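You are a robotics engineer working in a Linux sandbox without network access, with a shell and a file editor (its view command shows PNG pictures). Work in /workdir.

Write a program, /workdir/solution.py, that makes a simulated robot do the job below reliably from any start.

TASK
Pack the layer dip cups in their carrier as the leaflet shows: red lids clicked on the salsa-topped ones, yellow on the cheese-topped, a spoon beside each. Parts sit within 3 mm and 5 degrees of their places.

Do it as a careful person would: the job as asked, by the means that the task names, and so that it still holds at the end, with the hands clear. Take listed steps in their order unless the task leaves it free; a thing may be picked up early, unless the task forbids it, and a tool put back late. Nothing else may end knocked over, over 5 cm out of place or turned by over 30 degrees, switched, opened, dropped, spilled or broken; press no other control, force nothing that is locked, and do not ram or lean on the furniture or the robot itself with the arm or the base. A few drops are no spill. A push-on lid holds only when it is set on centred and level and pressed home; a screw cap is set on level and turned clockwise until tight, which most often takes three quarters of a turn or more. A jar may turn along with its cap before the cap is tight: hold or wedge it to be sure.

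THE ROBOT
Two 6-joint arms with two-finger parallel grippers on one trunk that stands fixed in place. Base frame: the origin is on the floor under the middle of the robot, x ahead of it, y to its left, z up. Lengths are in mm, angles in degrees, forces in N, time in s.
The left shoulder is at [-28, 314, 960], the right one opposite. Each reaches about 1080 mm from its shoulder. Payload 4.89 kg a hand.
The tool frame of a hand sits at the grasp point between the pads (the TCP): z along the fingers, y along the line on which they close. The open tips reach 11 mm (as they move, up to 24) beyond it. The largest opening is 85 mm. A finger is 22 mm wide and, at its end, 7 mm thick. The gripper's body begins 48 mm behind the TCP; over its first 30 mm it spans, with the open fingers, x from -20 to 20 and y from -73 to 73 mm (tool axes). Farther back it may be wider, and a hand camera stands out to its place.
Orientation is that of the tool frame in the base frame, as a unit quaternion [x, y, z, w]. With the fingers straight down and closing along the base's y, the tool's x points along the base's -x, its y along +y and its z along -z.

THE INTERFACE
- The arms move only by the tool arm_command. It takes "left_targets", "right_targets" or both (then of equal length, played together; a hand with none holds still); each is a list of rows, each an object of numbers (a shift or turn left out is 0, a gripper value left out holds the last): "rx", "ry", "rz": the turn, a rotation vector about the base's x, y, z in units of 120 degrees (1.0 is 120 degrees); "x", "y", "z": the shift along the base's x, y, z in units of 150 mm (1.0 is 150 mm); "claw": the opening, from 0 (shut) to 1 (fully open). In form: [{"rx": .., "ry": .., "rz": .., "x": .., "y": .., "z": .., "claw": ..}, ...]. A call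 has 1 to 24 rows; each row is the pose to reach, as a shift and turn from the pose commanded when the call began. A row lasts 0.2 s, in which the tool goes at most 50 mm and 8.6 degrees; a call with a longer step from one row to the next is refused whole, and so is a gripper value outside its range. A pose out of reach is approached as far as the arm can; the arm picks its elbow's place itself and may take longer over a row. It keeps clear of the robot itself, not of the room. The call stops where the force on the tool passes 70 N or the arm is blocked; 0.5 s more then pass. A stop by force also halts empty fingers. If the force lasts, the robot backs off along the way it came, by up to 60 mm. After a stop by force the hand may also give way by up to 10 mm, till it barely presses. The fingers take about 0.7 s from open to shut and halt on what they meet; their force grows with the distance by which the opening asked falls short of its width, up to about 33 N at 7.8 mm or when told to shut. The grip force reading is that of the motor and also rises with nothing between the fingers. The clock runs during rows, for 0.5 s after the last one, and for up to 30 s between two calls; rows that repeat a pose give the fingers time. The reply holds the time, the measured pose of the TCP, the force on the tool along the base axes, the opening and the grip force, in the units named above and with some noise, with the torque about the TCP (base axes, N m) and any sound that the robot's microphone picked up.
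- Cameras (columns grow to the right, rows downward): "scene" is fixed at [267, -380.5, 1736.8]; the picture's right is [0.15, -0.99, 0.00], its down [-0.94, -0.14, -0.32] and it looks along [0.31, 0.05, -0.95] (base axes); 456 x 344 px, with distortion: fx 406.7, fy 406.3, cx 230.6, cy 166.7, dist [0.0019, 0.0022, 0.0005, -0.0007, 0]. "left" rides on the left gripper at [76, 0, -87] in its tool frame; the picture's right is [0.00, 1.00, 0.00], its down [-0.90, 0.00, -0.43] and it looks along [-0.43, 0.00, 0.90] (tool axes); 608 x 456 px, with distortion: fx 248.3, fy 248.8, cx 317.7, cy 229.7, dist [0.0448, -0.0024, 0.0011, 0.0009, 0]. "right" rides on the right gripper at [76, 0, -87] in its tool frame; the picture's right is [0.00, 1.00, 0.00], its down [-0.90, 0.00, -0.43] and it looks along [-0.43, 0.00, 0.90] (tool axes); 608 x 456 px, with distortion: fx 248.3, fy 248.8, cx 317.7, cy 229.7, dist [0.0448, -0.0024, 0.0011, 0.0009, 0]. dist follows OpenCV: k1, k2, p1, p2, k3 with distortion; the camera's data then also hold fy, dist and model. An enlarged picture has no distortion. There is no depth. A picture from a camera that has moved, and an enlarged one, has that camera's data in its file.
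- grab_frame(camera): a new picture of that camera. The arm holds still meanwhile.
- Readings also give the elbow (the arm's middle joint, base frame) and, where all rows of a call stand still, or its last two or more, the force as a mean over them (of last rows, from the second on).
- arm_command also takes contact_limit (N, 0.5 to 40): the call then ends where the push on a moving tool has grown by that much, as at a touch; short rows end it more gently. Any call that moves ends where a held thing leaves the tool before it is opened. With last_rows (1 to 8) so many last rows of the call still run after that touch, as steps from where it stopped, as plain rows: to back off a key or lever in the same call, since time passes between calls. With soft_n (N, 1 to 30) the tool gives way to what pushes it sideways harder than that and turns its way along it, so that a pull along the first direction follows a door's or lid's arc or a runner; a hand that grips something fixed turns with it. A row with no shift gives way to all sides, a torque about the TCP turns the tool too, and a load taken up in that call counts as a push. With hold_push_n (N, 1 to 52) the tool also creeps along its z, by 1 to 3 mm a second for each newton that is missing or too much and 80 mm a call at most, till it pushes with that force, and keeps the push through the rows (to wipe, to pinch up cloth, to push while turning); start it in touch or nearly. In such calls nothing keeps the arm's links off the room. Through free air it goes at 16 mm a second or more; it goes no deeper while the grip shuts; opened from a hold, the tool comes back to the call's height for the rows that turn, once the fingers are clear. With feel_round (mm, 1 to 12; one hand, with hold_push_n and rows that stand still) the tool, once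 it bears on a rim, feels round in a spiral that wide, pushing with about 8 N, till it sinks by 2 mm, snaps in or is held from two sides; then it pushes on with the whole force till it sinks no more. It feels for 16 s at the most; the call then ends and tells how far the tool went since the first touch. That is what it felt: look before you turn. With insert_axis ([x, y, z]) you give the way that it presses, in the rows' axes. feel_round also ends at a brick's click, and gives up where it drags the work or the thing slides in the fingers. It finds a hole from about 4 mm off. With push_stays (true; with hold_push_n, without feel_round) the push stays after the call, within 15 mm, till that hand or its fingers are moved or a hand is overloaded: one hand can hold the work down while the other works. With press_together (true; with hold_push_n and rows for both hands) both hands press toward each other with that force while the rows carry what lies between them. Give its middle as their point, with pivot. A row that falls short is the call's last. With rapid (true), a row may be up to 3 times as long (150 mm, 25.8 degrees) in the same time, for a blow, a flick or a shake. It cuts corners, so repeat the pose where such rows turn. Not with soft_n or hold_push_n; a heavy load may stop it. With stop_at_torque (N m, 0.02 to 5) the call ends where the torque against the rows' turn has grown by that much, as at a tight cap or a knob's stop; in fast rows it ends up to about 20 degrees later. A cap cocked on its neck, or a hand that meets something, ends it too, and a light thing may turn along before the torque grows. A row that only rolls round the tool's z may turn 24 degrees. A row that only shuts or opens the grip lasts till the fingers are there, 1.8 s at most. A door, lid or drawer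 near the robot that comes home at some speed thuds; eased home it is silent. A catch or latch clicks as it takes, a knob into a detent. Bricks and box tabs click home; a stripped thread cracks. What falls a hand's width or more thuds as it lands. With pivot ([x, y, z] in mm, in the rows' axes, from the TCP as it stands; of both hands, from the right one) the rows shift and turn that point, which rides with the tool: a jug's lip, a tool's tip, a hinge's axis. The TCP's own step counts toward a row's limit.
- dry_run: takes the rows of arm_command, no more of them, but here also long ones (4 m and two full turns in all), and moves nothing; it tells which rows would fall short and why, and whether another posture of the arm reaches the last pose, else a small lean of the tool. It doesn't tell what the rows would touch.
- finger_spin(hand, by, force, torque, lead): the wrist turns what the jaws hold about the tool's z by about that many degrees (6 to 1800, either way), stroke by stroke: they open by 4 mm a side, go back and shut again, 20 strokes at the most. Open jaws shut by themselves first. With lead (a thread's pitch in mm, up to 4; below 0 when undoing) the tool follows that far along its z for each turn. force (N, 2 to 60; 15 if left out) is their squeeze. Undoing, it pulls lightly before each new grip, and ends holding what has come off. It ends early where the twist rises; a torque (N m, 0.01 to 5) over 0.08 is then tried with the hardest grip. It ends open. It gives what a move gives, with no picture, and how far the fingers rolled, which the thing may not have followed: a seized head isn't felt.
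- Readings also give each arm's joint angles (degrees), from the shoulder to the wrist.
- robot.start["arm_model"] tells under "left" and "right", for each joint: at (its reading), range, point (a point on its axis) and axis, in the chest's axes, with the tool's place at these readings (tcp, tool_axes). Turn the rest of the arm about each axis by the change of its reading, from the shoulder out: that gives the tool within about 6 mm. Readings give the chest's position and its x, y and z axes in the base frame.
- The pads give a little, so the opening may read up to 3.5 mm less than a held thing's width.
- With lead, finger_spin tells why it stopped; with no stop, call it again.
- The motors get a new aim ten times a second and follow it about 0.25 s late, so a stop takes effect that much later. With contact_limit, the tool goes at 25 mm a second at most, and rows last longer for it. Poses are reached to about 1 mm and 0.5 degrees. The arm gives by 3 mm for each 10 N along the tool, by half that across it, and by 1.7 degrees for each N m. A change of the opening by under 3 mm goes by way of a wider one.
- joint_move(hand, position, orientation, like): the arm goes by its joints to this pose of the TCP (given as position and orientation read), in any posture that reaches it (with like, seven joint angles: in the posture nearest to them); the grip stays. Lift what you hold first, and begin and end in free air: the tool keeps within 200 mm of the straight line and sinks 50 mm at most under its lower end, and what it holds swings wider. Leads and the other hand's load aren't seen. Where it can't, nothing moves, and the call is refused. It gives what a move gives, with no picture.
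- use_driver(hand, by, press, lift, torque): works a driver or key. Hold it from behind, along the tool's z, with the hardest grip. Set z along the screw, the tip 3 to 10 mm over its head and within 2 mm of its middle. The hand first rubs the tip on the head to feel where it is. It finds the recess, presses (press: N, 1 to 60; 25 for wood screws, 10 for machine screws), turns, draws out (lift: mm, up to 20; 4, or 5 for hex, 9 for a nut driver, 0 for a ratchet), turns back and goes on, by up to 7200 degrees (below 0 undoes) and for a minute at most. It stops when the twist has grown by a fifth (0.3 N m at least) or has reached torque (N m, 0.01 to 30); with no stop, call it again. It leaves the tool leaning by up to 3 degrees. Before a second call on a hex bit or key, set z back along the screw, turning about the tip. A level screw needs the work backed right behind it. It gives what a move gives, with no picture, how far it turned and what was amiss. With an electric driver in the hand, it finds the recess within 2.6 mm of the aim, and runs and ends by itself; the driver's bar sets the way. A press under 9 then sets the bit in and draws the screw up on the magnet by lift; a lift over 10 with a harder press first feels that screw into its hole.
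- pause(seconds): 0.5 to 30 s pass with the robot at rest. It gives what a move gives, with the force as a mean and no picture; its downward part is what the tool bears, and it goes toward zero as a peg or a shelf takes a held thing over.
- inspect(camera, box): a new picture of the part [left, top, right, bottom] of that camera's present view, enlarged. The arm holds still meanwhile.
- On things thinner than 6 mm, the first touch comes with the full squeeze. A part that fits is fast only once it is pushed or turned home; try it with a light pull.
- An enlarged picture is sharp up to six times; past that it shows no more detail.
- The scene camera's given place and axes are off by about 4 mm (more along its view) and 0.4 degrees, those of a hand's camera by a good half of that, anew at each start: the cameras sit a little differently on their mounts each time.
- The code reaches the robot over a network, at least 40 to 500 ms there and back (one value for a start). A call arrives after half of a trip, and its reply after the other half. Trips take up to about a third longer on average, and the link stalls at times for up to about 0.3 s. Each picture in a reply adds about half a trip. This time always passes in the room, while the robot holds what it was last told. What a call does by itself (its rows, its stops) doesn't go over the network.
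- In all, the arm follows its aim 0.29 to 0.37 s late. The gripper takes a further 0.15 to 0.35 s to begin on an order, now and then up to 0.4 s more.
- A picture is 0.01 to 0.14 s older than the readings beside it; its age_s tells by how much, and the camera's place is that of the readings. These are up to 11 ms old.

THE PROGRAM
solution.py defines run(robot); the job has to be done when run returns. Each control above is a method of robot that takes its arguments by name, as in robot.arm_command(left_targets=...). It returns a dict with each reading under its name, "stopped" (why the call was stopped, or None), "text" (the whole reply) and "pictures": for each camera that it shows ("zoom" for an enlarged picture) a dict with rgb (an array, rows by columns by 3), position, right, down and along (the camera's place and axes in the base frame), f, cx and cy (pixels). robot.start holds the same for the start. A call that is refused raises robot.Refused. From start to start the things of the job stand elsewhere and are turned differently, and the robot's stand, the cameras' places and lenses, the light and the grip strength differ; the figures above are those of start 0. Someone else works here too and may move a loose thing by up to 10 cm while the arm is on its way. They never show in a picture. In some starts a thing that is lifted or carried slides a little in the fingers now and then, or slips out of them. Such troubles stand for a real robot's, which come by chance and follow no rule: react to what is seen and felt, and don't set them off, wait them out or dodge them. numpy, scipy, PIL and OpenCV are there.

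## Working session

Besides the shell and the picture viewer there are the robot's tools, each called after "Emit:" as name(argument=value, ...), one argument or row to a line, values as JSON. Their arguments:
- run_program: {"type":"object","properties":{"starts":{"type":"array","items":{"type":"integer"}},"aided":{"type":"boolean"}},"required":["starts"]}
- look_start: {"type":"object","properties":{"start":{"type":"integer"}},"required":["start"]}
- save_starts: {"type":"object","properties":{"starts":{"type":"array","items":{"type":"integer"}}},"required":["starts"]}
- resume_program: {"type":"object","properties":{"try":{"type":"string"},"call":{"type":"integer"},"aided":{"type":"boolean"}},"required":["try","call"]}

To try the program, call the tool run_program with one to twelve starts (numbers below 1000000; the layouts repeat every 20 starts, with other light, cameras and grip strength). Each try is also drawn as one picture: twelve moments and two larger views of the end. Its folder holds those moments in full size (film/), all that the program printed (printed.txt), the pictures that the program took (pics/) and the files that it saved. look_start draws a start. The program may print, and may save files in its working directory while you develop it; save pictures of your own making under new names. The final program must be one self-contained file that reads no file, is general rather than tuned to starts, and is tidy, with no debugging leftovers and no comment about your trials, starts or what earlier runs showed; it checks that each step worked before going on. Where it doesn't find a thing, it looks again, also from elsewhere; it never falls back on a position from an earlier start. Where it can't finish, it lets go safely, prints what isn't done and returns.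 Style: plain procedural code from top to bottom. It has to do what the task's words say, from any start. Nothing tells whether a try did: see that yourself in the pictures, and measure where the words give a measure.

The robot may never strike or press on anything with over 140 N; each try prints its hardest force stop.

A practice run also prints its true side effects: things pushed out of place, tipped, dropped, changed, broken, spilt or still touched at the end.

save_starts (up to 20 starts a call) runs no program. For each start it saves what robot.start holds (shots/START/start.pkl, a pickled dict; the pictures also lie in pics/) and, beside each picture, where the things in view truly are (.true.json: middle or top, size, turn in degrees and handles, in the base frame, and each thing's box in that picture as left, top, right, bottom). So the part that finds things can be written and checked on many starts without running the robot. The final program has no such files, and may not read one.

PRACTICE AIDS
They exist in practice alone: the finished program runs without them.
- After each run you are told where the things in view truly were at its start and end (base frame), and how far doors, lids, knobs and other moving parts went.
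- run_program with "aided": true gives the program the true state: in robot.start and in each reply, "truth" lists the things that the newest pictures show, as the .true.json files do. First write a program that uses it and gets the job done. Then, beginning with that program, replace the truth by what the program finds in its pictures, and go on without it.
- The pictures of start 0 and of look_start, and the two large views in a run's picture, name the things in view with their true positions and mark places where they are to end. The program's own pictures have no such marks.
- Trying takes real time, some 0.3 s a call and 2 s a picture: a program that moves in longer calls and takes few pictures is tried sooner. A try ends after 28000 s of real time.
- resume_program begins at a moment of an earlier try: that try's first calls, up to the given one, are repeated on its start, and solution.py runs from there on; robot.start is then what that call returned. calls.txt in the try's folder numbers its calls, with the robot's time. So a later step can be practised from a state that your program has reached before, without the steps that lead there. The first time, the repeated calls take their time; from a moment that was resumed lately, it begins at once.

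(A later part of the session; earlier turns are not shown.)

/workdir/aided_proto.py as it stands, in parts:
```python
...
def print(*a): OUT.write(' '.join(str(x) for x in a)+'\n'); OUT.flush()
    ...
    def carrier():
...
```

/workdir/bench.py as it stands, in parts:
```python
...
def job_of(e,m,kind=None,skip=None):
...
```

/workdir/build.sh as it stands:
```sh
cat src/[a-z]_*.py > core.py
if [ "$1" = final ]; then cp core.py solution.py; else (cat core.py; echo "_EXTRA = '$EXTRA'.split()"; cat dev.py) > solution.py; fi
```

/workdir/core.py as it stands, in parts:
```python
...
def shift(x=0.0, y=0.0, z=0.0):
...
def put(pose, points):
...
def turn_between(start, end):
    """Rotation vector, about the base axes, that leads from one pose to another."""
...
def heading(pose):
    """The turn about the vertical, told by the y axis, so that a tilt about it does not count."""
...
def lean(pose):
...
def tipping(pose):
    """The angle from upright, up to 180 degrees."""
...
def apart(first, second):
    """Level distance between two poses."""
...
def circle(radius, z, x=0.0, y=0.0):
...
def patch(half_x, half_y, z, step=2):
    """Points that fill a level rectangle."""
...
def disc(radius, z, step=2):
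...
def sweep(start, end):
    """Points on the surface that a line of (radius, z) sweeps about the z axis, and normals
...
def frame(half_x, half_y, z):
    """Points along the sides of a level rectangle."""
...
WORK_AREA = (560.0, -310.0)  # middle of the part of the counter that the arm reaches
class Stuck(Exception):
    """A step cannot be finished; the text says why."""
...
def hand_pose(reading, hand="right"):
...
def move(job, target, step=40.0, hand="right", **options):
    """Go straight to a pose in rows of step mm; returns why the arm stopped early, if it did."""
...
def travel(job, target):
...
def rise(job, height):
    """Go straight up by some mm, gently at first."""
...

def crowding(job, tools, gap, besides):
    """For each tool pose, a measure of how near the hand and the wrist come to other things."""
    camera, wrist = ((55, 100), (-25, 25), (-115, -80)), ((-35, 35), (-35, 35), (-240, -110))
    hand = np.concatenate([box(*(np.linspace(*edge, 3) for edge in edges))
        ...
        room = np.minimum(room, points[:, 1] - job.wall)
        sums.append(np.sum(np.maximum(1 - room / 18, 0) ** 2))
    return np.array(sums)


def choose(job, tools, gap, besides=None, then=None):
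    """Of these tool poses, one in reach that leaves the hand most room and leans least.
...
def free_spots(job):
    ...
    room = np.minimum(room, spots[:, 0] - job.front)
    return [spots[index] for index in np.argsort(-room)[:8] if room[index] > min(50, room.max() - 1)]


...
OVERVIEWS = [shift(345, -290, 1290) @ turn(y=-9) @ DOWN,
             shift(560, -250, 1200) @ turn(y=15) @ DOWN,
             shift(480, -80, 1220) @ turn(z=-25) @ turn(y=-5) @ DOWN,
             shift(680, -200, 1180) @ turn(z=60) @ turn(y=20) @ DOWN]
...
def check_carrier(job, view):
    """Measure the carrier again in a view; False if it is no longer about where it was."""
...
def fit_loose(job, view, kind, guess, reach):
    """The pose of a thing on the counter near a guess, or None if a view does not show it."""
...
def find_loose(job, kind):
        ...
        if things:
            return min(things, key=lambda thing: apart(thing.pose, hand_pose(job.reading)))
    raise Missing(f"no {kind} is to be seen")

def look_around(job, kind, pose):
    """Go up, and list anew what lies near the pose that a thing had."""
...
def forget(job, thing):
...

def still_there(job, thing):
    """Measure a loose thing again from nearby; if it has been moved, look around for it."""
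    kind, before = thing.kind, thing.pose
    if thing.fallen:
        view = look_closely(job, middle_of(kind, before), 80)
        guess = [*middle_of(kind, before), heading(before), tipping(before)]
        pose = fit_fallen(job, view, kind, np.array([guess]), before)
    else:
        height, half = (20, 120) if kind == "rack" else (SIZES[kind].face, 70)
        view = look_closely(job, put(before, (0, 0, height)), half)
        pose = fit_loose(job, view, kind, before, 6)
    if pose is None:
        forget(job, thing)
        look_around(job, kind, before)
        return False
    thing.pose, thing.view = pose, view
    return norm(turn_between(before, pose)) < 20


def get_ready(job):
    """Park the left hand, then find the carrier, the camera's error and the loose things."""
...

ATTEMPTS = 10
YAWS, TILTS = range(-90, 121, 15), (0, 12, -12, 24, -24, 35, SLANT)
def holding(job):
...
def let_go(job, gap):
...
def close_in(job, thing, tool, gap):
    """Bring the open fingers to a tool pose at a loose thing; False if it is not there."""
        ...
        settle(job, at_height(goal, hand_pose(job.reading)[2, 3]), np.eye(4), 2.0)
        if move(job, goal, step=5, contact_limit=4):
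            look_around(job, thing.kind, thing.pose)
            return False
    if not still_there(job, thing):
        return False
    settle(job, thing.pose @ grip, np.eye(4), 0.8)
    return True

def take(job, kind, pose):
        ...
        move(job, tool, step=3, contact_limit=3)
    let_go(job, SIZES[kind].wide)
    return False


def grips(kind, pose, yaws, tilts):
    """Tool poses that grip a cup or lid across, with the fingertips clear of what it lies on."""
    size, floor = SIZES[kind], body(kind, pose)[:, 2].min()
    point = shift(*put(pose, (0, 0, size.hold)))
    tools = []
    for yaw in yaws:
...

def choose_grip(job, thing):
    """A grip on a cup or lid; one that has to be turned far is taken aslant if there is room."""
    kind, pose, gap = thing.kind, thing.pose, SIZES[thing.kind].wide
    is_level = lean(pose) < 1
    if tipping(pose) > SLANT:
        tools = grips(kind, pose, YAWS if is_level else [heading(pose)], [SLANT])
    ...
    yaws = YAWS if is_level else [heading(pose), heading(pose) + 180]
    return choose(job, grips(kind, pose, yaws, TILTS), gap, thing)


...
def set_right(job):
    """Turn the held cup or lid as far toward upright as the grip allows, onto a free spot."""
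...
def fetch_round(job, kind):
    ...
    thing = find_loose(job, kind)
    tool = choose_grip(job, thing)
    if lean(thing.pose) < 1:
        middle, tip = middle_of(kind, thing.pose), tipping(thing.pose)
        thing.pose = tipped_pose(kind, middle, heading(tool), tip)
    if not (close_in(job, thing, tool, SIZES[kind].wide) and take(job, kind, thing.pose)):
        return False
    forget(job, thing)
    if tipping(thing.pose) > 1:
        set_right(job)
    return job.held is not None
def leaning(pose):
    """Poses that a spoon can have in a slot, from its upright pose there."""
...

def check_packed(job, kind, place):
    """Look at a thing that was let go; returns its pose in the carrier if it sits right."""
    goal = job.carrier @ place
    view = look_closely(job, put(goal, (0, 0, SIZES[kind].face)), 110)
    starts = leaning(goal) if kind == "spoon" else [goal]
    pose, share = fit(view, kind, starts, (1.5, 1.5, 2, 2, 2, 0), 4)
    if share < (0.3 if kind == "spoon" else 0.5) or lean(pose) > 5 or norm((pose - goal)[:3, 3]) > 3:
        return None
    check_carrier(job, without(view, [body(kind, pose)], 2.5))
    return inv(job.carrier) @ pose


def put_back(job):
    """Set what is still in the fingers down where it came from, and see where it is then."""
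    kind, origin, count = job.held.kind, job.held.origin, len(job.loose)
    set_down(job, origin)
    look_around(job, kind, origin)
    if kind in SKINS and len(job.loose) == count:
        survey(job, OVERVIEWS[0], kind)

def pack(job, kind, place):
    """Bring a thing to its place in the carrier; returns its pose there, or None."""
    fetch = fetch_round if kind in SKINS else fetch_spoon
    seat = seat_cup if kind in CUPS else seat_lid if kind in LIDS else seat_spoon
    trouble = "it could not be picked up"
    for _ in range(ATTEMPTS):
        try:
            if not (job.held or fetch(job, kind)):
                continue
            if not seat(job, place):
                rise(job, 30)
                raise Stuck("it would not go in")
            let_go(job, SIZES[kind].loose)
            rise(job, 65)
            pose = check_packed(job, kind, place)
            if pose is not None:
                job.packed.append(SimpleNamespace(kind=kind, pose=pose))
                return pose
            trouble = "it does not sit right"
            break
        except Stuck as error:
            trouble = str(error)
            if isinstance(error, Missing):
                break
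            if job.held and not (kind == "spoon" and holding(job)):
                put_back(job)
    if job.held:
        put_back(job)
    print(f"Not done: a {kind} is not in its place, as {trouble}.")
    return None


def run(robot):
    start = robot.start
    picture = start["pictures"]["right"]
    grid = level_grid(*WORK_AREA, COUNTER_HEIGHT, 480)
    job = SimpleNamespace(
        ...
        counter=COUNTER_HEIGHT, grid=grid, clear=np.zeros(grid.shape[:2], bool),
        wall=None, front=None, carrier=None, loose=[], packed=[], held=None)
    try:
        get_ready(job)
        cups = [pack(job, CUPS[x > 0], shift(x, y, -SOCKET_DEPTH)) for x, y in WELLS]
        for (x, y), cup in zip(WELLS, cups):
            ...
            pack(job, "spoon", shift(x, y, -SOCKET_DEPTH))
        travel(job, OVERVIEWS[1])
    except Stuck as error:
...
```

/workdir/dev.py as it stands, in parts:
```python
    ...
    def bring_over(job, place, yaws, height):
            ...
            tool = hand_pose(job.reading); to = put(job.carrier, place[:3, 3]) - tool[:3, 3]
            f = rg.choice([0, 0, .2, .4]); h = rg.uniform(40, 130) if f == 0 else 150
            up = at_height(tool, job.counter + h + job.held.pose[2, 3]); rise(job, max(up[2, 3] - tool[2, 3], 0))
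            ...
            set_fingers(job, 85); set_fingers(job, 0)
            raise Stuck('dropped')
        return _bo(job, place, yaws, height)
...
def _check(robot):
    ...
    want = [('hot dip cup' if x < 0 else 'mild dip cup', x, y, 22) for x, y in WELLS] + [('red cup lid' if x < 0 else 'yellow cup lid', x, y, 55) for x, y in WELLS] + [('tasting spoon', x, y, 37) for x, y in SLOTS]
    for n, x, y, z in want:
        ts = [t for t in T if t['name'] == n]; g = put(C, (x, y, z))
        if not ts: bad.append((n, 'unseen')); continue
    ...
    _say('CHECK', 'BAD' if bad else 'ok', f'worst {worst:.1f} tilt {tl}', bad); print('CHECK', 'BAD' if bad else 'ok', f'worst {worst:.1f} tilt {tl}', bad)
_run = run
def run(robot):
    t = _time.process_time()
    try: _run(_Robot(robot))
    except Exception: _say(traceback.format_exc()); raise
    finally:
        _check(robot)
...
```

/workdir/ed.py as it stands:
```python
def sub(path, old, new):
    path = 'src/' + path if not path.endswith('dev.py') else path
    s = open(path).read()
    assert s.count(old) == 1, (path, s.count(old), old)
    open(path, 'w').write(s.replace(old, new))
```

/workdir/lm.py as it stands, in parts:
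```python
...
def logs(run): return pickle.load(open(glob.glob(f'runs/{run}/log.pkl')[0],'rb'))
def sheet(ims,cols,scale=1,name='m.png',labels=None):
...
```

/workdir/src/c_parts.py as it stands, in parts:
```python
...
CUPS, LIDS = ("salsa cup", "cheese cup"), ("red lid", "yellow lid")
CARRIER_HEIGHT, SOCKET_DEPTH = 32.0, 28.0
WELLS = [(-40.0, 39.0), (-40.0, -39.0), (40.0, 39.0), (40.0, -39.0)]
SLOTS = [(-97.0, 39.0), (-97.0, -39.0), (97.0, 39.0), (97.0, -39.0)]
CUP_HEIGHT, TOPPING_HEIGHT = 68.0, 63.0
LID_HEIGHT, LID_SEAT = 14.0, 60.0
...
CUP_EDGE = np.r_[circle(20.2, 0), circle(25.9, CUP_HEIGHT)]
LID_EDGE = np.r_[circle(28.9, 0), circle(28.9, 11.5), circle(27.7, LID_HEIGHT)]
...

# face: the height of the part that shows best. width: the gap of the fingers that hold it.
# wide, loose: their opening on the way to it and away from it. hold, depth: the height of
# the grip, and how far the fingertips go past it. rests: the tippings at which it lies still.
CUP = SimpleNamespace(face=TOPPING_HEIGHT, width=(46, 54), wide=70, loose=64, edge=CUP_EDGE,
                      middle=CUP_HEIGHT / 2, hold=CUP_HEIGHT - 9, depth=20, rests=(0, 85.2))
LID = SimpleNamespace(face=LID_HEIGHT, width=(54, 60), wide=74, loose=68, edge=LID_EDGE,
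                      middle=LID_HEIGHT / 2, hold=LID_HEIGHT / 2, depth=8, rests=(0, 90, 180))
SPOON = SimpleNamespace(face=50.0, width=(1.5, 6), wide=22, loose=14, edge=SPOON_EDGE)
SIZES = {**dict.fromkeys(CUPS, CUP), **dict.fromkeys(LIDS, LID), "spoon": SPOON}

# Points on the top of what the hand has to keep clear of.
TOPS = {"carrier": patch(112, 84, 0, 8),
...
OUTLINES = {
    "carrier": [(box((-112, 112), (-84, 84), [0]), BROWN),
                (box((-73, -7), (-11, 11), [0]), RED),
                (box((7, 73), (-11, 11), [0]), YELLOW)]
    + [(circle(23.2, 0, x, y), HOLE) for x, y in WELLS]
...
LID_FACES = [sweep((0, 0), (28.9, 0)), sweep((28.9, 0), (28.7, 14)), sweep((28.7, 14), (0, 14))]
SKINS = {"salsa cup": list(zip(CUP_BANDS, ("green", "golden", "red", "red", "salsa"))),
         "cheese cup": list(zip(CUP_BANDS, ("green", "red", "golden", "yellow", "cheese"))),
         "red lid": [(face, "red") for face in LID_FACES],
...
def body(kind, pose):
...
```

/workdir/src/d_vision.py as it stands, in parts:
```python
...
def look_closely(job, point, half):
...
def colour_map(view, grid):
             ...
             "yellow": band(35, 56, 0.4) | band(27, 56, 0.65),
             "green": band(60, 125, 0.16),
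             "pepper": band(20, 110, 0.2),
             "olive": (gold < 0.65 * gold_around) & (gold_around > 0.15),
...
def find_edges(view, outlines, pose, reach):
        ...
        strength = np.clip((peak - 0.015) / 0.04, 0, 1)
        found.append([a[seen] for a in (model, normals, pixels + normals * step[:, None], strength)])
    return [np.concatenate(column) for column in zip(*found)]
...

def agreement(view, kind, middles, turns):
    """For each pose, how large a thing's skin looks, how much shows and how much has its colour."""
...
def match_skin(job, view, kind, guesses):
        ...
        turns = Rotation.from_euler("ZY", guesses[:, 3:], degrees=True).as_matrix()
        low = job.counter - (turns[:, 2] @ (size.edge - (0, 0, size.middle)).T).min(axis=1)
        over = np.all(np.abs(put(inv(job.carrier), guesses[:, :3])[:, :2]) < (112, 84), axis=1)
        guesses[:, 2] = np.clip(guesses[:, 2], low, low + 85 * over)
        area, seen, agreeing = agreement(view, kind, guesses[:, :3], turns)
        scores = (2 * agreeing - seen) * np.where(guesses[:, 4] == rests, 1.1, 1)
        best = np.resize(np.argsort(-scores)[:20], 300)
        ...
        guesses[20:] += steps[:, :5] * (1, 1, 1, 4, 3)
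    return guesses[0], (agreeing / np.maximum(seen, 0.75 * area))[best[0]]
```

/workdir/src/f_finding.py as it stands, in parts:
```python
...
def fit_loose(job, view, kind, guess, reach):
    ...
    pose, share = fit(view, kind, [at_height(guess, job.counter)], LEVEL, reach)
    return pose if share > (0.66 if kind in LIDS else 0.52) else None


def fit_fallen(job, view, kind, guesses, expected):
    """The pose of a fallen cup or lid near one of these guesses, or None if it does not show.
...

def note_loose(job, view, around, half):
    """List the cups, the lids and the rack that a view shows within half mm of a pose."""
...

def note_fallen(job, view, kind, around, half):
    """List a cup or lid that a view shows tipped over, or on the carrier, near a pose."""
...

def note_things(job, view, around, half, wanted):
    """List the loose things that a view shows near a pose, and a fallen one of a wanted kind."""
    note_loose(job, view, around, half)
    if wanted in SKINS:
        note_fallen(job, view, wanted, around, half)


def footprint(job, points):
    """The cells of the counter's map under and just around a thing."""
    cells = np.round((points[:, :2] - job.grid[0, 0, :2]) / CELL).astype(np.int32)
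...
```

```bash
cd /workdir && python - <<'E'
from ed import sub
s=open('src/f_finding.py').read()
a=s.index('def fit_fallen('); b=s.index('def note_loose(')
s=s[:a]+'''def fit_fallen(job, view, kind, around, half):
    """The pose of a cup or lid within half mm of a pose, however it lies; None if none shows.

    The things that are listed already are left out.
    """
    known = [put(job.carrier, points) for points, _ in OUTLINES["carrier"][1:3]]
    known += [body(thing.kind, thing.pose) for thing in job.loose
              if thing.kind in SKINS and thing.pose is not around]
    known += [body(thing.kind, job.carrier @ thing.pose) for thing in job.packed]
    view = without(view, known, 2.5)
    near = job.clear & (norm(job.grid[..., :2] - around[:2, 3], axis=2) < half)
    cells = []
    for height in (10, 25, 50, 80):
        grid = job.grid + (0, 0, height)
        masks = colour_map(view, grid)[0]
        cells += list(grid[near & (masks[SKINS[kind][0][1]] | masks[SKINS[kind][2][1]])])
    if len(cells) < 40:
        return None
    chance = np.random.default_rng(0)
    guesses = np.c_[chance.choice(cells, 4000), chance.uniform(0, (360, 180), (4000, 2))]
    (*middle, yaw, tip), share = match_skin(job, view, kind, guesses)
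    if share < (0.9 if kind in LIDS else 0.7) or middle[0] < job.front:
        return None
    poses = [tipped_pose(kind, middle, heading(around) if tip in (0, 180) else yaw, tip)]
    if kind in LIDS:
        poses.append(tipped_pose(kind, middle, heading(poses[0]) + 180 * (0 < tip < 180), 180 - tip))
        facing, away = sorted(poses, key=lambda pose: pose[:3, 2] @ (middle - view.camera[:3, 3]))
        return facing if shows_top(view, facing) else away
    return poses[0]


'''+s[b:]
a=s.index('def note_fallen('); b=s.index('def footprint(')
s=s[:a]+'''def note_things(job, view, around, half, wanted):
    """List the loose things that a view shows near a pose, and a fallen one of a wanted kind."""
    note_loose(job, view, around, half)
    pose = fit_fallen(job, view, wanted, around, 1.5 * half) if wanted in SKINS else None
    if pose is not None:
        job.loose.append(SimpleNamespace(kind=wanted, pose=pose, fallen=True))


'''+s[b:]
open('src/f_finding.py','w').write(s)
sub('f_finding.py','''    return pose if share > (0.66 if kind in LIDS else 0.52) else None''','''    return pose if share > 0.52 and (kind in CUPS or shows_top(view, pose)) else None''')
sub('d_vision.py','''def agreement(''','''def shows_top(view, lid):
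    """Whether a view shows the small ring that marks the top of a lid at this pose."""
    points = put(lid, patch(15, 15, LID_HEIGHT - 1, 0.5)[:])
    pixels = project(view.lens, view.camera, points).reshape(int(np.sqrt(len(points))), -1, 2)
    shade = np.log(sample(view.rgb, pixels)[..., 0] + 0.02)
    lines = cv2.GaussianBlur(shade, (0, 0), 3) - cv2.GaussianBlur(shade, (0, 0), 0.8)
    ring = cv2.circle(np.zeros((41, 41), np.float32), (20, 20), 17, 1, 2)
    return cv2.matchTemplate(lines, ring / ring.sum(), cv2.TM_CCORR).max() > 0.007


def agreement('''.replace('[:])',')'))
sub('d_vision.py','(agreeing / np.maximum(seen, 0.75 * area))[best[0]]','agreeing[best[0]] / max(seen[best[0]], 0.75 * area[best[0]], 1e-9)')
E
sh build.sh; cat > bench2.py <<'E'
from bench import *
from multiprocessing import Pool
C=pickle.load(open('cases.pkl','rb'))
_ms=core.match_skin; LAST=[None]
def ms(*a):
    LAST[0]=_ms(*a); return LAST[0]
core.match_skin=ms
def one(n):
    run,i,e,m,kind,t,d,sc=C[n]; j=job_of(e,m); v=V(e); LAST[0]=None; t0=time.time()
    P=fit_fallen(j,v,kind,shift(*t['centre'])@shift(10,-10),60 if sc>2.5 else 225)
    if LAST[0] is None: return n,None,0,None,None,0
    g,sh=LAST[0]; Q=P if P is not None else tipped_pose(kind,g[:3],g[3],g[4])
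    return n,Q,sh,g[:3]-t['centre'],tipping(Q)-t['tilt'],P is not None
if __name__=='__main__':
    cv2.setNumThreads(1); t0=time.time()
    sel=[n for n,c in enumerate(C) if len(sys.argv)<2 or sys.argv[1] in c[4]]
    with Pool(2) as p: R=p.map(one,sel)
    pickle.dump(R,open('bench.pkl','wb')); import collections; G=collections.defaultdict(list)
    for n,Q,sh,er,dt,ok in R:
        run,i,e,m,kind,t,d,sc=C[n]
        cls='wide' if sc<2.5 else 'hover' if d>230 else 'low' if d>135 else 'grip'
        G[kind,round(t['tilt']/45)*45,cls].append((n,sh,norm(er) if er is not None else 999,abs(dt) if dt is not None else 999,ok))
    for k in sorted(G):
        A=np.array(G[k]); good=(A[:,2]<(15 if k[2]=='wide' else 6))&(A[:,3]<(25 if k[2]=='wide' else 12))
        print(k,len(A),'good',good.sum(),'shares',np.round(np.percentile(A[good,1],[0,20,50])*100) if good.any() else '', 'bad',' '.join(f'{int(a[0])}:{a[1]:.2f}/{a[2]:.0f}/{a[3]:.0f}' for a in A[~good][:7]))
    print(time.time()-t0)
E
OMP_NUM_THREADS=1 OPENBLAS_NUM_THREADS=1 python bench2.py
```

```text
('cheese cup', 45, 'hover') 2 good 2 shares [86. 88. 90.] bad 
('cheese cup', 45, 'wide') 7 good 6 shares [73. 78. 81.] bad 241:0.81/17/42
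('cheese cup', 90, 'grip') 10 good 4 shares [65. 72. 80.] bad 17:0.60/8/11 141:0.73/38/84 146:0.82/7/0 174:0.00/29/39 175:0.18/24/46 223:0.66/13/13
('cheese cup', 90, 'hover') 23 good 12 shares [73. 85. 89.] bad 79:0.76/9/11 85:0.83/10/15 129:0.24/17/46 139:0.80/9/1 147:0.91/13/15 172:0.86/56/0 177:0.86/66/1
('cheese cup', 90, 'low') 14 good 10 shares [69. 71. 79.] bad 148:0.87/13/20 165:0.91/51/1 173:0.92/55/0 178:0.92/65/1
('cheese cup', 90, 'wide') 58 good 16 shares [72. 79. 85.] bad 19:0.48/176/30 20:0.45/143/25 23:0.22/125/31 36:0.47/95/41 65:0.47/204/35 67:0.46/146/0 72:0.44/129/13
('red lid', 0, 'grip') 1 good 0 shares  bad 98:1.00/7/15
('red lid', 0, 'hover') 2 good 0 shares  bad 94:1.00/7/15 96:1.00/7/15
('red lid', 0, 'low') 1 good 0 shares  bad 97:1.00/7/15
('red lid', 0, 'wide') 2 good 2 shares [100. 100. 100.] bad 
('red lid', 180, 'grip') 1 good 1 shares [100. 100. 100.] bad 
('red lid', 180, 'hover') 7 good 7 shares [ 98.  99. 100.] bad 
('red lid', 180, 'low') 2 good 2 shares [97. 98. 98.] bad 
('red lid', 180, 'wide') 13 good 13 shares [ 98.  99. 100.] bad 
('salsa cup', 45, 'hover') 8 good 3 shares [60. 69. 82.] bad 41:0.80/18/41 51:0.83/18/41 55:0.84/18/41 57:0.80/18/41 59:0.80/18/41
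('salsa cup', 45, 'wide') 16 good 8 shares [58. 59. 72.] bad 45:0.00/201/90 47:0.00/94/100 49:0.54/15/27 52:0.63/18/41 53:0.00/179/77 56:0.62/18/41 58:0.59/18/41
('salsa cup', 90, 'grip') 1 good 1 shares [72. 72. 72.] bad 
('salsa cup', 90, 'hover') 21 good 21 shares [32. 37. 83.] bad 
('salsa cup', 90, 'low') 6 good 6 shares [15. 51. 70.] bad 
('salsa cup', 90, 'wide') 54 good 42 shares [72. 79. 82.] bad 64:0.00/217/31 107:0.00/216/81 115:0.00/220/0 149:0.10/49/4 159:0.11/216/47 179:0.01/250/80 194:0.09/31/33
('yellow lid', 90, 'grip') 1 good 1 shares [94. 94. 94.] bad 
('yellow lid', 90, 'hover') 1 good 1 shares [95. 95. 95.] bad 
('yellow lid', 90, 'low') 1 good 1 shares [95. 95. 95.] bad 
('yellow lid', 180, 'hover') 2 good 2 shares [98. 99. 99.] bad 
('yellow lid', 180, 'low') 2 good 2 shares [100. 100. 100.] bad 
('yellow lid', 180, 'wide') 7 good 7 shares [98. 99. 99.] bad 
383.00253081321716
```

```bash
cd /workdir && cat > bshow.py <<'E'
from bench import *
C=pickle.load(open('cases.pkl','rb')); R={r[0]:r for r in pickle.load(open('bench.pkl','rb'))}
ims=[];lab=[]
for n in map(int,sys.argv[1:]):
    run,i,e,m,kind,t,d,sc=C[n]; v=V(e); j=job_of(e,m)
    known=[body(x.kind,x.pose) for x in j.loose]+[body(x.kind,j.carrier@x.pose) for x in j.packed]
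    v=without(v,known,2.5)
    img=np.clip(v.rgb*128,0,255).astype(np.uint8); img[v.hidden>0]=img[v.hidden>0]*0.7+(0,0,70)
    if R[n][1] is not None: cv2.polylines(img,[cv2.convexHull((project(v.lens,v.camera,body(kind,R[n][1]))*16).astype(np.int32))],True,(0,255,255),1,cv2.LINE_AA,4)
    px=project(v.lens,v.camera,t['centre'])[0]
    if sc<2.5:
        M=np.float32([[3/sc,0,304-px[0]*3/sc],[0,3/sc,228-px[1]*3/sc]]); img=cv2.warpAffine(img,M,(608,456))
    ims.append(img); lab.append(f'{n} {R[n][2]:.2f}')
sheet(ims,4,.55,labels=lab)
E
python bshow.py 79 85 129 147 41 51 19 20 36 64 149 241
```

```text
(no output)
```

View /workdir/m.png

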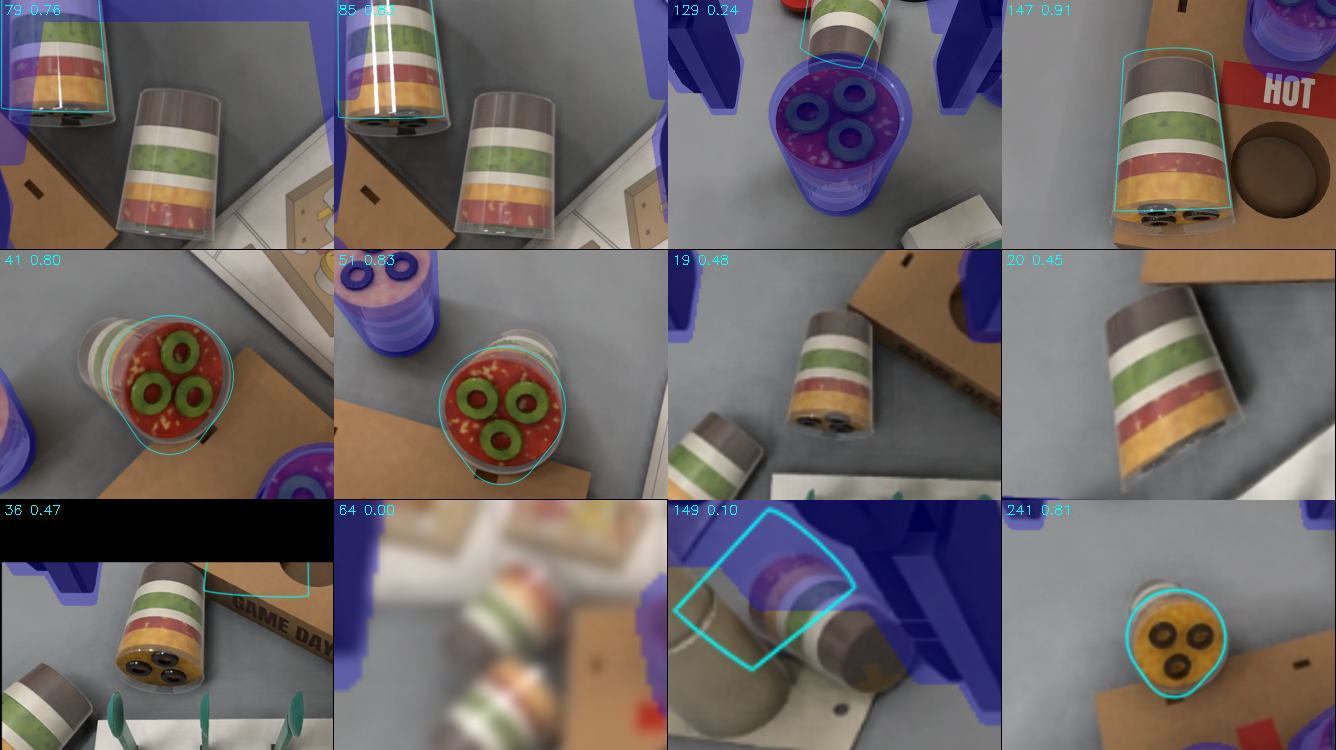

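```bash
cd /workdir && cat > bands.py <<'E'
from bench import *
import glob,collections
R=lambda z:20.2+5.7*z/68-0.3
B={'bean':(3,18),'white1':(22.5,26.5),'green':(30,37.5),'white2':(41,44.5),'b3':(47,52),'b4':(55,61)}
D=collections.defaultdict(list); card=[]; cnt=[]
for d in sorted(glob.glob('runs/01[34]*')):
    L,m=logs(d[5:])
    for e in L[12:36]:
        v=None
        for t in e['truth']:
            if 'dip cup' in t['name'] and t['tilt']==0 and t['centre'][2]<776:
                v=v or V(e); sc=v.lens[0,0]/norm(v.camera[:3,3]-t['centre'])
                if sc<1.2: continue
                for n,(a,b) in B.items():
                    P,N=sweep((R(a),a),(R(b),b)); P=P+t['centre']-(0,0,34); ray=v.camera[:3,3]-P
                    cos=np.sum(N*ray,1)/norm(N,axis=1)/norm(ray,axis=1); px=project(v.lens,v.camera,P)[None]
                    ok=(sample(v.hidden,px,1)[0]==0)&(cos>0.15)
                    rgb=sample(v.rgb,px); h=cv2.cvtColor(rgb,cv2.COLOR_RGB2HSV)[0]; h[:,0]=(h[:,0]+40)%360-40
                    D[(n+t['name'][0] if n[0]=='b' and n!='bean' else n)]+=list(np.c_[h,cos][ok])
    for e in L[3:12]:
        v=V(e); px=project(v.lens,v.camera,put(e['carrier'],frame(106,78,0)))[None]; ok=sample(v.hidden,px,1)[0]==0
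        h=cv2.cvtColor(sample(v.rgb,px),cv2.COLOR_RGB2HSV)[0]; D['card']+=list(np.c_[h,np.ones(len(h))][ok][::5])
np.set_printoptions(precision=2)
for n,A in D.items():
    A=np.array(A)
    for lo,hi in ((.15,.3),(.3,.5),(.5,1.01)):
        a=A[(A[:,3]>lo)&(A[:,3]<=hi)]
        if len(a)>50: print(n,lo,len(a),'H',np.percentile(a[:,0],[10,50,90]).round(),'S',np.percentile(a[:,1],[10,50,90]),'V',np.percentile(a[:,2],[10,50,90]))
E
python bands.py
```

```text
bean 0.15 15698 H [25. 32. 40.] S [0.05 0.08 0.11] V [0.69 0.85 1.06]
bean 0.3 16330 H [21. 29. 37.] S [0.06 0.1  0.13] V [0.49 0.62 0.8 ]
bean 0.5 6253 H [14. 25. 37.] S [0.08 0.12 0.45] V [0.4  0.5  0.73]
white1 0.15 14066 H [32. 38. 48.] S [0.07 0.1  0.12] V [0.86 1.04 1.26]
white1 0.3 15909 H [32. 38. 46.] S [0.09 0.12 0.16] V [0.77 0.92 1.11]
white1 0.5 6126 H [31. 37. 45.] S [0.11 0.15 0.21] V [0.71 0.85 1.03]
green 0.15 13081 H [42. 54. 66.] S [0.08 0.11 0.14] V [0.77 0.94 1.14]
green 0.3 15264 H [55. 65. 73.] S [0.12 0.17 0.23] V [0.62 0.76 0.94]
green 0.5 5894 H [62. 70. 76.] S [0.19 0.26 0.32] V [0.53 0.63 0.78]
white2 0.15 12011 H [29. 37. 52.] S [0.08 0.12 0.2 ] V [0.85 1.03 1.28]
white2 0.3 14517 H [29. 37. 49.] S [0.11 0.14 0.2 ] V [0.86 1.02 1.24]
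white2 0.5 5284 H [30. 35. 44.] S [0.14 0.18 0.24] V [0.81 0.96 1.17]
b3h 0.15 6014 H [25. 30. 34.] S [0.16 0.25 0.33] V [0.85 1.01 1.24]
b3h 0.3 5762 H [27. 30. 33.] S [0.24 0.34 0.45] V [0.88 1.02 1.24]
b3h 0.5 1985 H [28. 30. 32.] S [0.42 0.49 0.55] V [0.86 0.99 1.2 ]
b4h 0.15 5757 H [ 8. 16. 26.] S [0.17 0.23 0.33] V [0.77 0.92 1.1 ]
b4h 0.3 5744 H [ 8. 12. 21.] S [0.2  0.26 0.35] V [0.76 0.91 1.1 ]
b4h 0.5 1999 H [ 6.  9. 18.] S [0.35 0.41 0.46] V [0.7  0.82 1.02]
b3m 0.15 5378 H [13. 20. 27.] S [0.11 0.19 0.27] V [0.8  0.96 1.16]
b3m 0.3 8191 H [ 9. 14. 22.] S [0.18 0.26 0.34] V [0.76 0.9  1.11]
b3m 0.5 2807 H [ 6. 10. 19.] S [0.32 0.39 0.48] V [0.66 0.78 0.98]
b4m 0.15 4892 H [22. 28. 31.] S [0.21 0.3  0.4 ] V [0.85 0.99 1.18]
b4m 0.3 7475 H [25. 29. 32.] S [0.28 0.36 0.45] V [0.9  1.04 1.27]
b4m 0.5 2487 H [27. 31. 33.] S [0.46 0.51 0.57] V [0.84 0.98 1.19]
card 0.5 30497 H [29. 30. 31.] S [0.46 0.48 0.5 ] V [0.98 1.2  1.38]
```

```bash
cd /workdir && python - <<'E'
from ed import sub
sub('c_parts.py','''("green", "golden", "red", "red", "salsa")''','''("green", "sand", "rose", "red", "salsa")''')
sub('c_parts.py','''("green", "red", "golden", "yellow", "cheese")''','''("green", "rose", "sand", "yellow", "cheese")''')
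sub('d_vision.py','''             "green": band(60, 125, 0.16),
''','''             "green": band(52, 125, 0.11),
             "rose": band(-15, 22, 0.17),
             "sand": band(25, 40, 0.22),
''')
sub('f_finding.py','masks[SKINS[kind][2][1]]','masks[SKINS[kind][-2][1]]')
sub('d_vision.py','''        low = job.counter - (turns[:, 2] @ (size.edge - (0, 0, size.middle)).T).min(axis=1)
        over = np.all(np.abs(put(inv(job.carrier), guesses[:, :3])[:, :2]) < (112, 84), axis=1)
        guesses[:, 2] = np.clip(guesses[:, 2], low, low + 85 * over)
''','''        edge = (size.edge[::4] - (0, 0, size.middle)) @ turns.transpose(0, 2, 1)
        across = put(inv(job.carrier), edge + guesses[:, None, :3])[..., :2]
        over = np.all(np.abs(across) < (110, 82), axis=2)
        solid = over & (norm(np.abs(across) - np.abs(WELLS[0]), axis=2) > 25)
        low = job.counter + np.max(CARRIER_HEIGHT * solid - edge[..., 2], axis=1)
        guesses[:, 2] = np.clip(guesses[:, 2], low, low + 55 * (over.mean(axis=1) > 0.5))
''')
E
sh build.sh; python - <<'E'
from bench import *
C=pickle.load(open('cases.pkl','rb')); K=[]
for c in C:
    run,i,e,m,kind,t,d,sc=c
    if kind in LIDS or d<135: continue
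    v=V(e); j=job_of(e,m); v=without(v,[body(x.kind,x.pose) for x in j.loose]+[body(x.kind,j.carrier@x.pose) for x in j.packed],2.5)
    px=project(v.lens,v.camera,t['centre'])[0]+disc(32,0,4)[:,:2]*sc
    if sample(v.hidden,px[None],1).mean()<.2: K.append(c)
print(len(K)); K=[c for n,c in enumerate(K) if c[7]>2.5 or c[5]['tilt']<60 or n%2]; print(len(K))
pickle.dump(C,open('cases_all.pkl','wb')); pickle.dump(K,open('cases.pkl','wb'))
E
python - <<'E'
s=open('/workdir/bench2.py').read()
s=s.replace("    return n,Q,sh","    t=min([x for x in e['truth'] if x['name']==t['name'] and x['tilt']>10],key=lambda x:norm(g[:3]-x['centre']))\n    return n,Q,sh")
open('/workdir/bench2.py','w').write(s)
E
OMP_NUM_THREADS=1 OPENBLAS_NUM_THREADS=1 python bench2.py
```

```text
182
126
('cheese cup', 45, 'hover') 2 good 2 shares [89. 91. 92.] bad 
('cheese cup', 45, 'wide') 6 good 6 shares [80. 84. 88.] bad 
('cheese cup', 90, 'hover') 19 good 12 shares [79. 91. 93.] bad 50:0.86/9/13 65:0.83/8/1 68:0.86/12/14 98:0.90/8/11 100:0.90/7/11 103:0.89/8/12 107:0.85/9/15
('cheese cup', 90, 'low') 12 good 12 shares [74. 76. 86.] bad 
('cheese cup', 90, 'wide') 28 good 23 shares [76. 88. 91.] bad 40:0.84/28/0 54:0.81/29/0 64:0.94/15/1 71:0.82/18/18 86:0.45/257/58
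('salsa cup', 45, 'hover') 6 good 6 shares [87. 88. 88.] bad 
('salsa cup', 45, 'wide') 16 good 13 shares [63. 64. 68.] bad 23:0.62/21/34 25:0.00/83/91 31:0.58/21/33
('salsa cup', 90, 'hover') 14 good 14 shares [82. 88. 90.] bad 
('salsa cup', 90, 'low') 4 good 4 shares [59. 77. 89.] bad 
('salsa cup', 90, 'wide') 19 good 19 shares [82. 87. 92.] bad 
215.45552802085876
```

```bash
cd /workdir && python - <<'E'
from ed import sub
sub('d_vision.py','== rests, 1.1, 1)','== rests, 1.2, 1)')
E
sh build.sh; export OMP_NUM_THREADS=1 OPENBLAS_NUM_THREADS=1; python bench2.py; cat > neg.py <<'E'
from bench import *
from multiprocessing import Pool
import glob
_ms=core.match_skin; LAST=[None]
def ms(*a):
    LAST[0]=_ms(*a); return LAST[0]
core.match_skin=ms
def one(run):
    L,m=logs(run); out=[]; rg=np.random.default_rng(len(L))
    ids=list(range(12,22))+[i for i in range(22,len(L)) if 'dist' in L[i]['pic']][:4]
    for i in ids:
        e=L[i]; kind=(CUPS+LIDS)[rg.integers(4)]
        if any(t['tilt']>10 for t in e['truth'] if 'cup' in t['name']): continue
        j=job_of(e,m); j.front=float([l for l in open(f'runs/{run}/out.txt') if ' front ' in l][0].split()[-1]); v=V(e); LAST[0]=None
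        fit_fallen(j,v,kind,shift(*WORK_AREA),500)
        if LAST[0] and LAST[0][0][0]>j.front: out.append((round(LAST[0][1],2),kind,run,i,LAST[0][0].round().tolist()))
    return out
if __name__=='__main__':
    cv2.setNumThreads(1)
    with Pool(2) as p: R=sum(p.map(one,[d[5:] for d in sorted(glob.glob('runs/014*'))]),[])
    for k in CUPS+LIDS:
        r=sorted([x for x in R if x[1]==k])[::-1]; print(k,len(r)); [print('  ',x) for x in r[:4]]
E
python neg.py
```

```text
('cheese cup', 45, 'hover') 2 good 2 shares [90. 91. 92.] bad 
('cheese cup', 45, 'wide') 6 good 6 shares [80. 84. 88.] bad 
('cheese cup', 90, 'hover') 19 good 17 shares [77. 79. 91.] bad 50:0.86/9/13 65:0.82/9/1
('cheese cup', 90, 'low') 12 good 12 shares [74. 76. 86.] bad 
('cheese cup', 90, 'wide') 28 good 23 shares [75. 88. 92.] bad 40:0.84/28/0 41:0.88/27/0 54:0.80/30/0 71:0.82/18/18 86:0.45/257/58
('salsa cup', 45, 'hover') 6 good 6 shares [87. 87. 88.] bad 
('salsa cup', 45, 'wide') 16 good 12 shares [63. 64. 66.] bad 23:0.62/21/34 25:0.00/83/91 27:0.84/16/21 31:0.58/21/34
('salsa cup', 90, 'hover') 14 good 14 shares [83. 88. 89.] bad 
('salsa cup', 90, 'low') 4 good 4 shares [59. 76. 88.] bad 
('salsa cup', 90, 'wide') 19 good 19 shares [81. 86. 92.] bad 
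214.41839289665222
salsa cup 16
   (np.float64(0.64), 'salsa cup', '014_start23', 12, [576.0, 25.0, 778.0, 137.0, 51.0])
   (np.float64(0.56), 'salsa cup', '014_start21', 20, [989.0, -264.0, 775.0, 235.0, 106.0])
   (np.float64(0.41), 'salsa cup', '014_start26', 15, [495.0, -10.0, 776.0, 160.0, 57.0])
   (np.float64(0.4), 'salsa cup', '014_start21', 12, [520.0, 0.0, 775.0, 55.0, 0.0])
cheese cup 15
   (np.float64(0.51), 'cheese cup', '014_start29', 16, [621.0, -368.0, 803.0, 176.0, 116.0])
   (np.float64(0.5), 'cheese cup', '014_start29', 18, [622.0, -290.0, 801.0, 181.0, 117.0])
   (np.float64(0.47), 'cheese cup', '014_start24', 19, [628.0, -326.0, 776.0, 352.0, 56.0])
   (np.float64(0.47), 'cheese cup', '014_start23', 20, [678.0, -209.0, 779.0, 352.0, 53.0])
red lid 19
   (np.float64(0.9), 'red lid', '014_start28', 20, [855.0, -459.0, 769.0, 268.0, 90.0])
   (np.float64(0.9), 'red lid', '014_start27', 20, [802.0, -365.0, 769.0, 95.0, 90.0])
   (np.float64(0.89), 'red lid', '014_start28', 19, [854.0, -460.0, 769.0, 269.0, 90.0])
   (np.float64(0.85), 'red lid', '014_start22', 19, [972.0, -419.0, 769.0, 92.0, 90.0])
yellow lid 12
   (np.float64(0.91), 'yellow lid', '014_start30', 19, [843.0, -438.0, 769.0, 91.0, 90.0])
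   (np.float64(0.8), 'yellow lid', '014_start21', 19, [830.0, -399.0, 852.0, 268.0, 90.0])
   (np.float64(0.65), 'yellow lid', '014_start21', 21, [978.0, -92.0, 769.0, 259.0, 112.0])
   (np.float64(0.49), 'yellow lid', '014_start26', 21, [884.0, -120.0, 765.0, 6.0, 42.0])
```

```bash
cd /workdir && python - <<'E'
from ed import sub
# sizes
sub('c_parts.py','''# face: the height of the part that shows best. width: the gap of the fingers that hold it.
# wide, loose: their opening on the way to it and away from it. hold, depth: the height of
# the grip, and how far the fingertips go past it. rests: the tippings at which it lies still.
CUP = SimpleNamespace(face=TOPPING_HEIGHT, width=(46, 54), wide=70, loose=64, edge=CUP_EDGE,
                      middle=CUP_HEIGHT / 2, hold=CUP_HEIGHT - 9, depth=20, rests=(0, 85.2))
LID = SimpleNamespace(face=LID_HEIGHT, width=(54, 60), wide=74, loose=68, edge=LID_EDGE,
                      middle=LID_HEIGHT / 2, hold=LID_HEIGHT / 2, depth=8, rests=(0, 90, 180))
''','''# face: the height of the part that shows best. width: the gap of the fingers that hold it.
# wide, loose: their opening on the way to it and away from it. hold, depth: the height of
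# the grip, and how far the fingertips go past it. rests: the tippings at which it lies still.
# likeness: the share of its skin that has to show the right colour.
CUP = SimpleNamespace(face=TOPPING_HEIGHT, width=(41, 54), wide=70, loose=64, edge=CUP_EDGE,
                      middle=CUP_HEIGHT / 2, hold=CUP_HEIGHT - 9, depth=20, rests=(0, 85.2),
                      likeness=0.65)
LID = SimpleNamespace(face=LID_HEIGHT, width=(54, 60), wide=74, loose=68, edge=LID_EDGE,
                      middle=LID_HEIGHT / 2, hold=LID_HEIGHT / 2, depth=8, rests=(0, 90, 180),
                      likeness=0.94)
''')
sub('f_finding.py','def fit_fallen(job, view, kind, around, half):','def fit_fallen(job, view, kind, around, half, leniency=0.0):')
sub('f_finding.py','share < (0.9 if kind in LIDS else 0.7) or','share < SIZES[kind].likeness - leniency or')
sub('f_finding.py','''    poses = [tipped_pose(kind, middle, heading(around) if tip in (0, 180) else yaw, tip)]
    if kind in LIDS:
        poses.append(tipped_pose(kind, middle, heading(poses[0]) + 180 * (0 < tip < 180), 180 - tip))
        facing, away = sorted(poses, key=lambda pose: pose[:3, 2] @ (middle - view.camera[:3, 3]))
        return facing if shows_top(view, facing) else away
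    return poses[0]
''','''    yaws = [heading(around)] * 2 if tip in (0, 180) else [yaw, yaw + 180]
    sides = [tipped_pose(kind, middle, *angles) for angles in zip(yaws, (tip, 180 - tip))]
    if kind in CUPS:
        return sides[0]
    facing, away = sorted(sides, key=lambda pose: pose[:3, 2] @ (middle - view.camera[:3, 3]))
    return facing if shows_top(view, facing) else away
''')
s=open('src/f_finding.py').read()
a=s.index('def still_there('); b=s.index('def get_ready(')
s=s[:a]+'''def still_there(job, thing):
    """Measure a loose thing again from nearby; if it has been moved, look around for it."""
    kind, before = thing.kind, thing.pose
    height, half = (20, 120) if kind == "rack" else (SIZES[kind].face, 72)
    view = look_closely(job, put(before, (0, 0, height)), half)
    pose = fit_loose(job, view, kind, before, 6) if tipping(before) < 1 else None
    thing.fallen = pose is None
    if thing.fallen and kind in SKINS:
        pose = fit_fallen(job, view, kind, before, 80, leniency=0.08)
    if pose is None:
        forget(job, thing)
        look_around(job, kind, before)
        return False
    thing.pose, thing.view = pose, view
    return norm(turn_between(before, pose)) < 20 and (apart(before, pose) < 20 or kind == "rack")


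'''+s[b:]
open('src/f_finding.py','w').write(s)
sub('f_finding.py','''            return min(things, key=lambda thing: apart(thing.pose, hand_pose(job.reading)))''','''            hand = hand_pose(job.reading)
            return min(things, key=lambda thing: (thing.fallen, apart(thing.pose, hand)))''')
# bumps
sub('e_moving.py','''        sums.append(np.sum(np.maximum(1 - room / 18, 0) ** 2))''','''        bumps = [cdist(fingertips(tool), tips).min(axis=1).max() < 12 for tips in job.bumps]
        sums.append(np.sum(np.maximum(1 - room / 18, 0) ** 2) + 10 * sum(bumps))''')
sub('e_moving.py','''def crowding(job, tools, gap, besides):
    """For each tool pose, a measure of how near the hand and the wrist come to other things."""
''','''def fingertips(tool):
    return put(tool, [(0, -35, 20), (0, 35, 20)])


def crowding(job, tools, gap, besides):
    """For each tool pose, a measure of how near the hand and the wrist come to other things.

    A pose that the fingers could not get to before counts as crowded too.
    """
''')
sub('e_moving.py','''    return [spots[index] for index in np.argsort(-room)[:8] if room[index] > min(50, room.max() - 1)]''','''    best = np.argsort(-room)[:8]
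    return spots[best[room[best] > min(50, room.max() - 1)]]''')
sub('g_steps.py','''        if move(job, goal, step=5, contact_limit=4):
            look_around(job, thing.kind, thing.pose)
            return False
    if not still_there(job, thing):
        return False
''','''        if move(job, goal, step=5, contact_limit=4):
            job.bumps.append(fingertips(thing.pose @ grip))
            look_around(job, thing.kind, thing.pose)
            return False
    if not (thing.fallen or still_there(job, thing)):
        return False
''')
sub('g_steps.py','''def grips(kind, pose, yaws, tilts):
    """Tool poses that grip a cup or lid across, with the fingertips clear of what it lies on."""
    size, floor = SIZES[kind], body(kind, pose)[:, 2].min()
    point = shift(*put(pose, (0, 0, size.hold)))
''','''def grips(kind, pose, yaws, tilts, lower_by=0):
    """Tool poses that grip a cup or lid across, with the fingertips clear of what it lies on."""
    size, floor = SIZES[kind], body(kind, pose)[:, 2].min()
    point = shift(*put(pose, (0, 0, size.hold - lower_by)))
''')
sub('g_steps.py','''def choose_grip(job, thing):
    """A grip on a cup or lid; one that has to be turned far is taken aslant if there is room."""
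    kind, pose, gap = thing.kind, thing.pose, SIZES[thing.kind].wide
    is_level = lean(pose) < 1
''','''def choose_grip(job, thing, gap):
    """A grip on a cup or lid; one that has to be turned far is taken aslant if there is room."""
    kind, pose, is_level = thing.kind, thing.pose, lean(thing.pose) < 1
''')
sub('g_steps.py','''    return choose(job, grips(kind, pose, yaws, TILTS), gap, thing)
''','''    tools = grips(kind, pose, yaws, TILTS)
    if kind in CUPS and lean(pose) > 75:
        tools += grips(kind, pose, yaws, TILTS[:5], 22) + grips(kind, pose, yaws, TILTS[:5], 44)
    return choose(job, tools, gap, thing)
''')
sub('g_steps.py','''    tool = choose_grip(job, thing)
''','''    gap = SIZES[kind].loose if thing.fallen else SIZES[kind].wide
    tool = choose_grip(job, thing, gap)
''')
sub('g_steps.py','''close_in(job, thing, tool, SIZES[kind].wide) and take''','''close_in(job, thing, tool, gap) and take''')
sub('g_steps.py','''    if tipping(thing.pose) > 1:
        set_right(job)''','''    if thing.fallen:
        set_right(job)''')
sub('g_steps.py','''    let_go(job, SIZES[kind].wide)
    return False
''','''    let_go(job, SIZES[kind].loose)
    return False
''')
sub('g_steps.py','ATTEMPTS = 10','ATTEMPTS = 12')
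s=open('src/g_steps.py').read()
a=s.index('def check_packed('); b=s.index('def put_back(')
s=s[:a]+'''def check_packed(job, kind, place):
    """Rise from a thing that was let go and look at it; list it, and tell if it sits right."""
    thing = SimpleNamespace(kind=kind, pose=place)
    job.packed.append(thing)
    for height in (65, 40, 40):
        rise(job, height)
        goal = job.carrier @ place
        view = look_closely(job, put(goal, (0, 0, SIZES[kind].face)), 110)
        starts, least = (leaning(goal), 0.3) if kind == "spoon" else ([goal], 0.5)
        pose, share = fit(view, kind, starts, (1.5, 1.5, 2, 2, 2, 0), 4)
        check_carrier(job, view)
        if share > least and lean(pose) < 5 and norm((pose - goal)[:3, 3]) < 3:
            thing.pose = inv(job.carrier) @ pose
            return True
    return False


'''+s[b:]
a=s.index('def pack('); b=s.index('def run(')
s=s[:a]+'''def pack(job, kind, place):
    """Bring a thing to its place in the carrier; returns what kept it from there, or None."""
    fetch = fetch_round if kind in SKINS else fetch_spoon
    seat = seat_cup if kind in CUPS else seat_lid if kind in LIDS else seat_spoon
    trouble = "it could not be picked up"
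    for _ in range(ATTEMPTS):
        try:
            if not (job.held or fetch(job, kind)):
                continue
            if not seat(job, place):
                rise(job, 30)
                raise Stuck("it would not go in")
            let_go(job, SIZES[kind].loose)
            if not check_packed(job, kind, place):
                print(f"Not done: a {kind} does not sit right in its place.")
            return None
        except Stuck as error:
            trouble = str(error)
            if isinstance(error, Missing):
                break
            if job.held and not (kind == "spoon" and holding(job)):
                put_back(job)
    if job.held:
        put_back(job)
    return trouble


def pack_all(job, orders):
    """Pack things in their order; one that fails is tried again once the others are away."""
    for kind, place in [order for order in orders if pack(job, *order)]:
        trouble = pack(job, kind, place)
        if trouble:
            print(f"Not done: a {kind} is not in its place, as {trouble}.")


'''+s[b:]
a=s.index('        cups = [pack('); b=s.index('        travel(job, OVERVIEWS[1])')
s=s[:a]+'''        pack_all(job, [(CUPS[x > 0], shift(x, y, -SOCKET_DEPTH)) for x, y in WELLS])
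        lids = []
        for cup in job.packed:
            x, y, _ = put(cup.pose, (0, 0, TOPPING_HEIGHT))
            lids.append((LIDS[CUPS.index(cup.kind)], shift(x, y, LID_SEAT - SOCKET_DEPTH)))
        if len(lids) < len(WELLS):
            print("Not done: a lid has no cup to go on.")
        pack_all(job, sorted(lids, key=lambda order: LIDS.index(order[0])))
        pack_all(job, [("spoon", shift(x, y, -SOCKET_DEPTH)) for x, y in SLOTS])
'''+s[b:]
s=s.replace("loose=[], packed=[], held=None)","loose=[], packed=[], bumps=[], held=None)")
open('src/g_steps.py','w').write(s)
sub('d_vision.py','''        found.append([a[seen] for a in (model, normals, pixels + normals * step[:, None], strength)])''','''        pixels += normals * step[:, None]
        found.append([column[seen] for column in (model, normals, pixels, strength)])''')
sub('dev.py',"raise Stuck('dropped')","raise Stuck('dropped on purpose')")
sub('dev.py',"f = rg.choice([0, 0, .2, .4]); h = rg.uniform(40, 130) if f == 0 else 150","f = rg.choice([0, 0, 0, .3]); h = rg.uniform(30, 90) if f == 0 else 130")
sub('dev.py',"""_run = run
""","""_run = run
if 'nospoon' in _EXTRA:
    _pa = pack_all
    def pack_all(job, orders):
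        if orders and orders[0][0] != 'spoon': _pa(job, orders)
""")
sub('dev.py',"    for n, x, y, z in want:\n","    for n, x, y, z in want[:8 if 'nospoon' in _EXTRA else 12]:\n")
E
EXTRA="drop nospoon" sh build.sh && python -c "import core" && awk 'length>100' core.py
```

```text
(no output)
```

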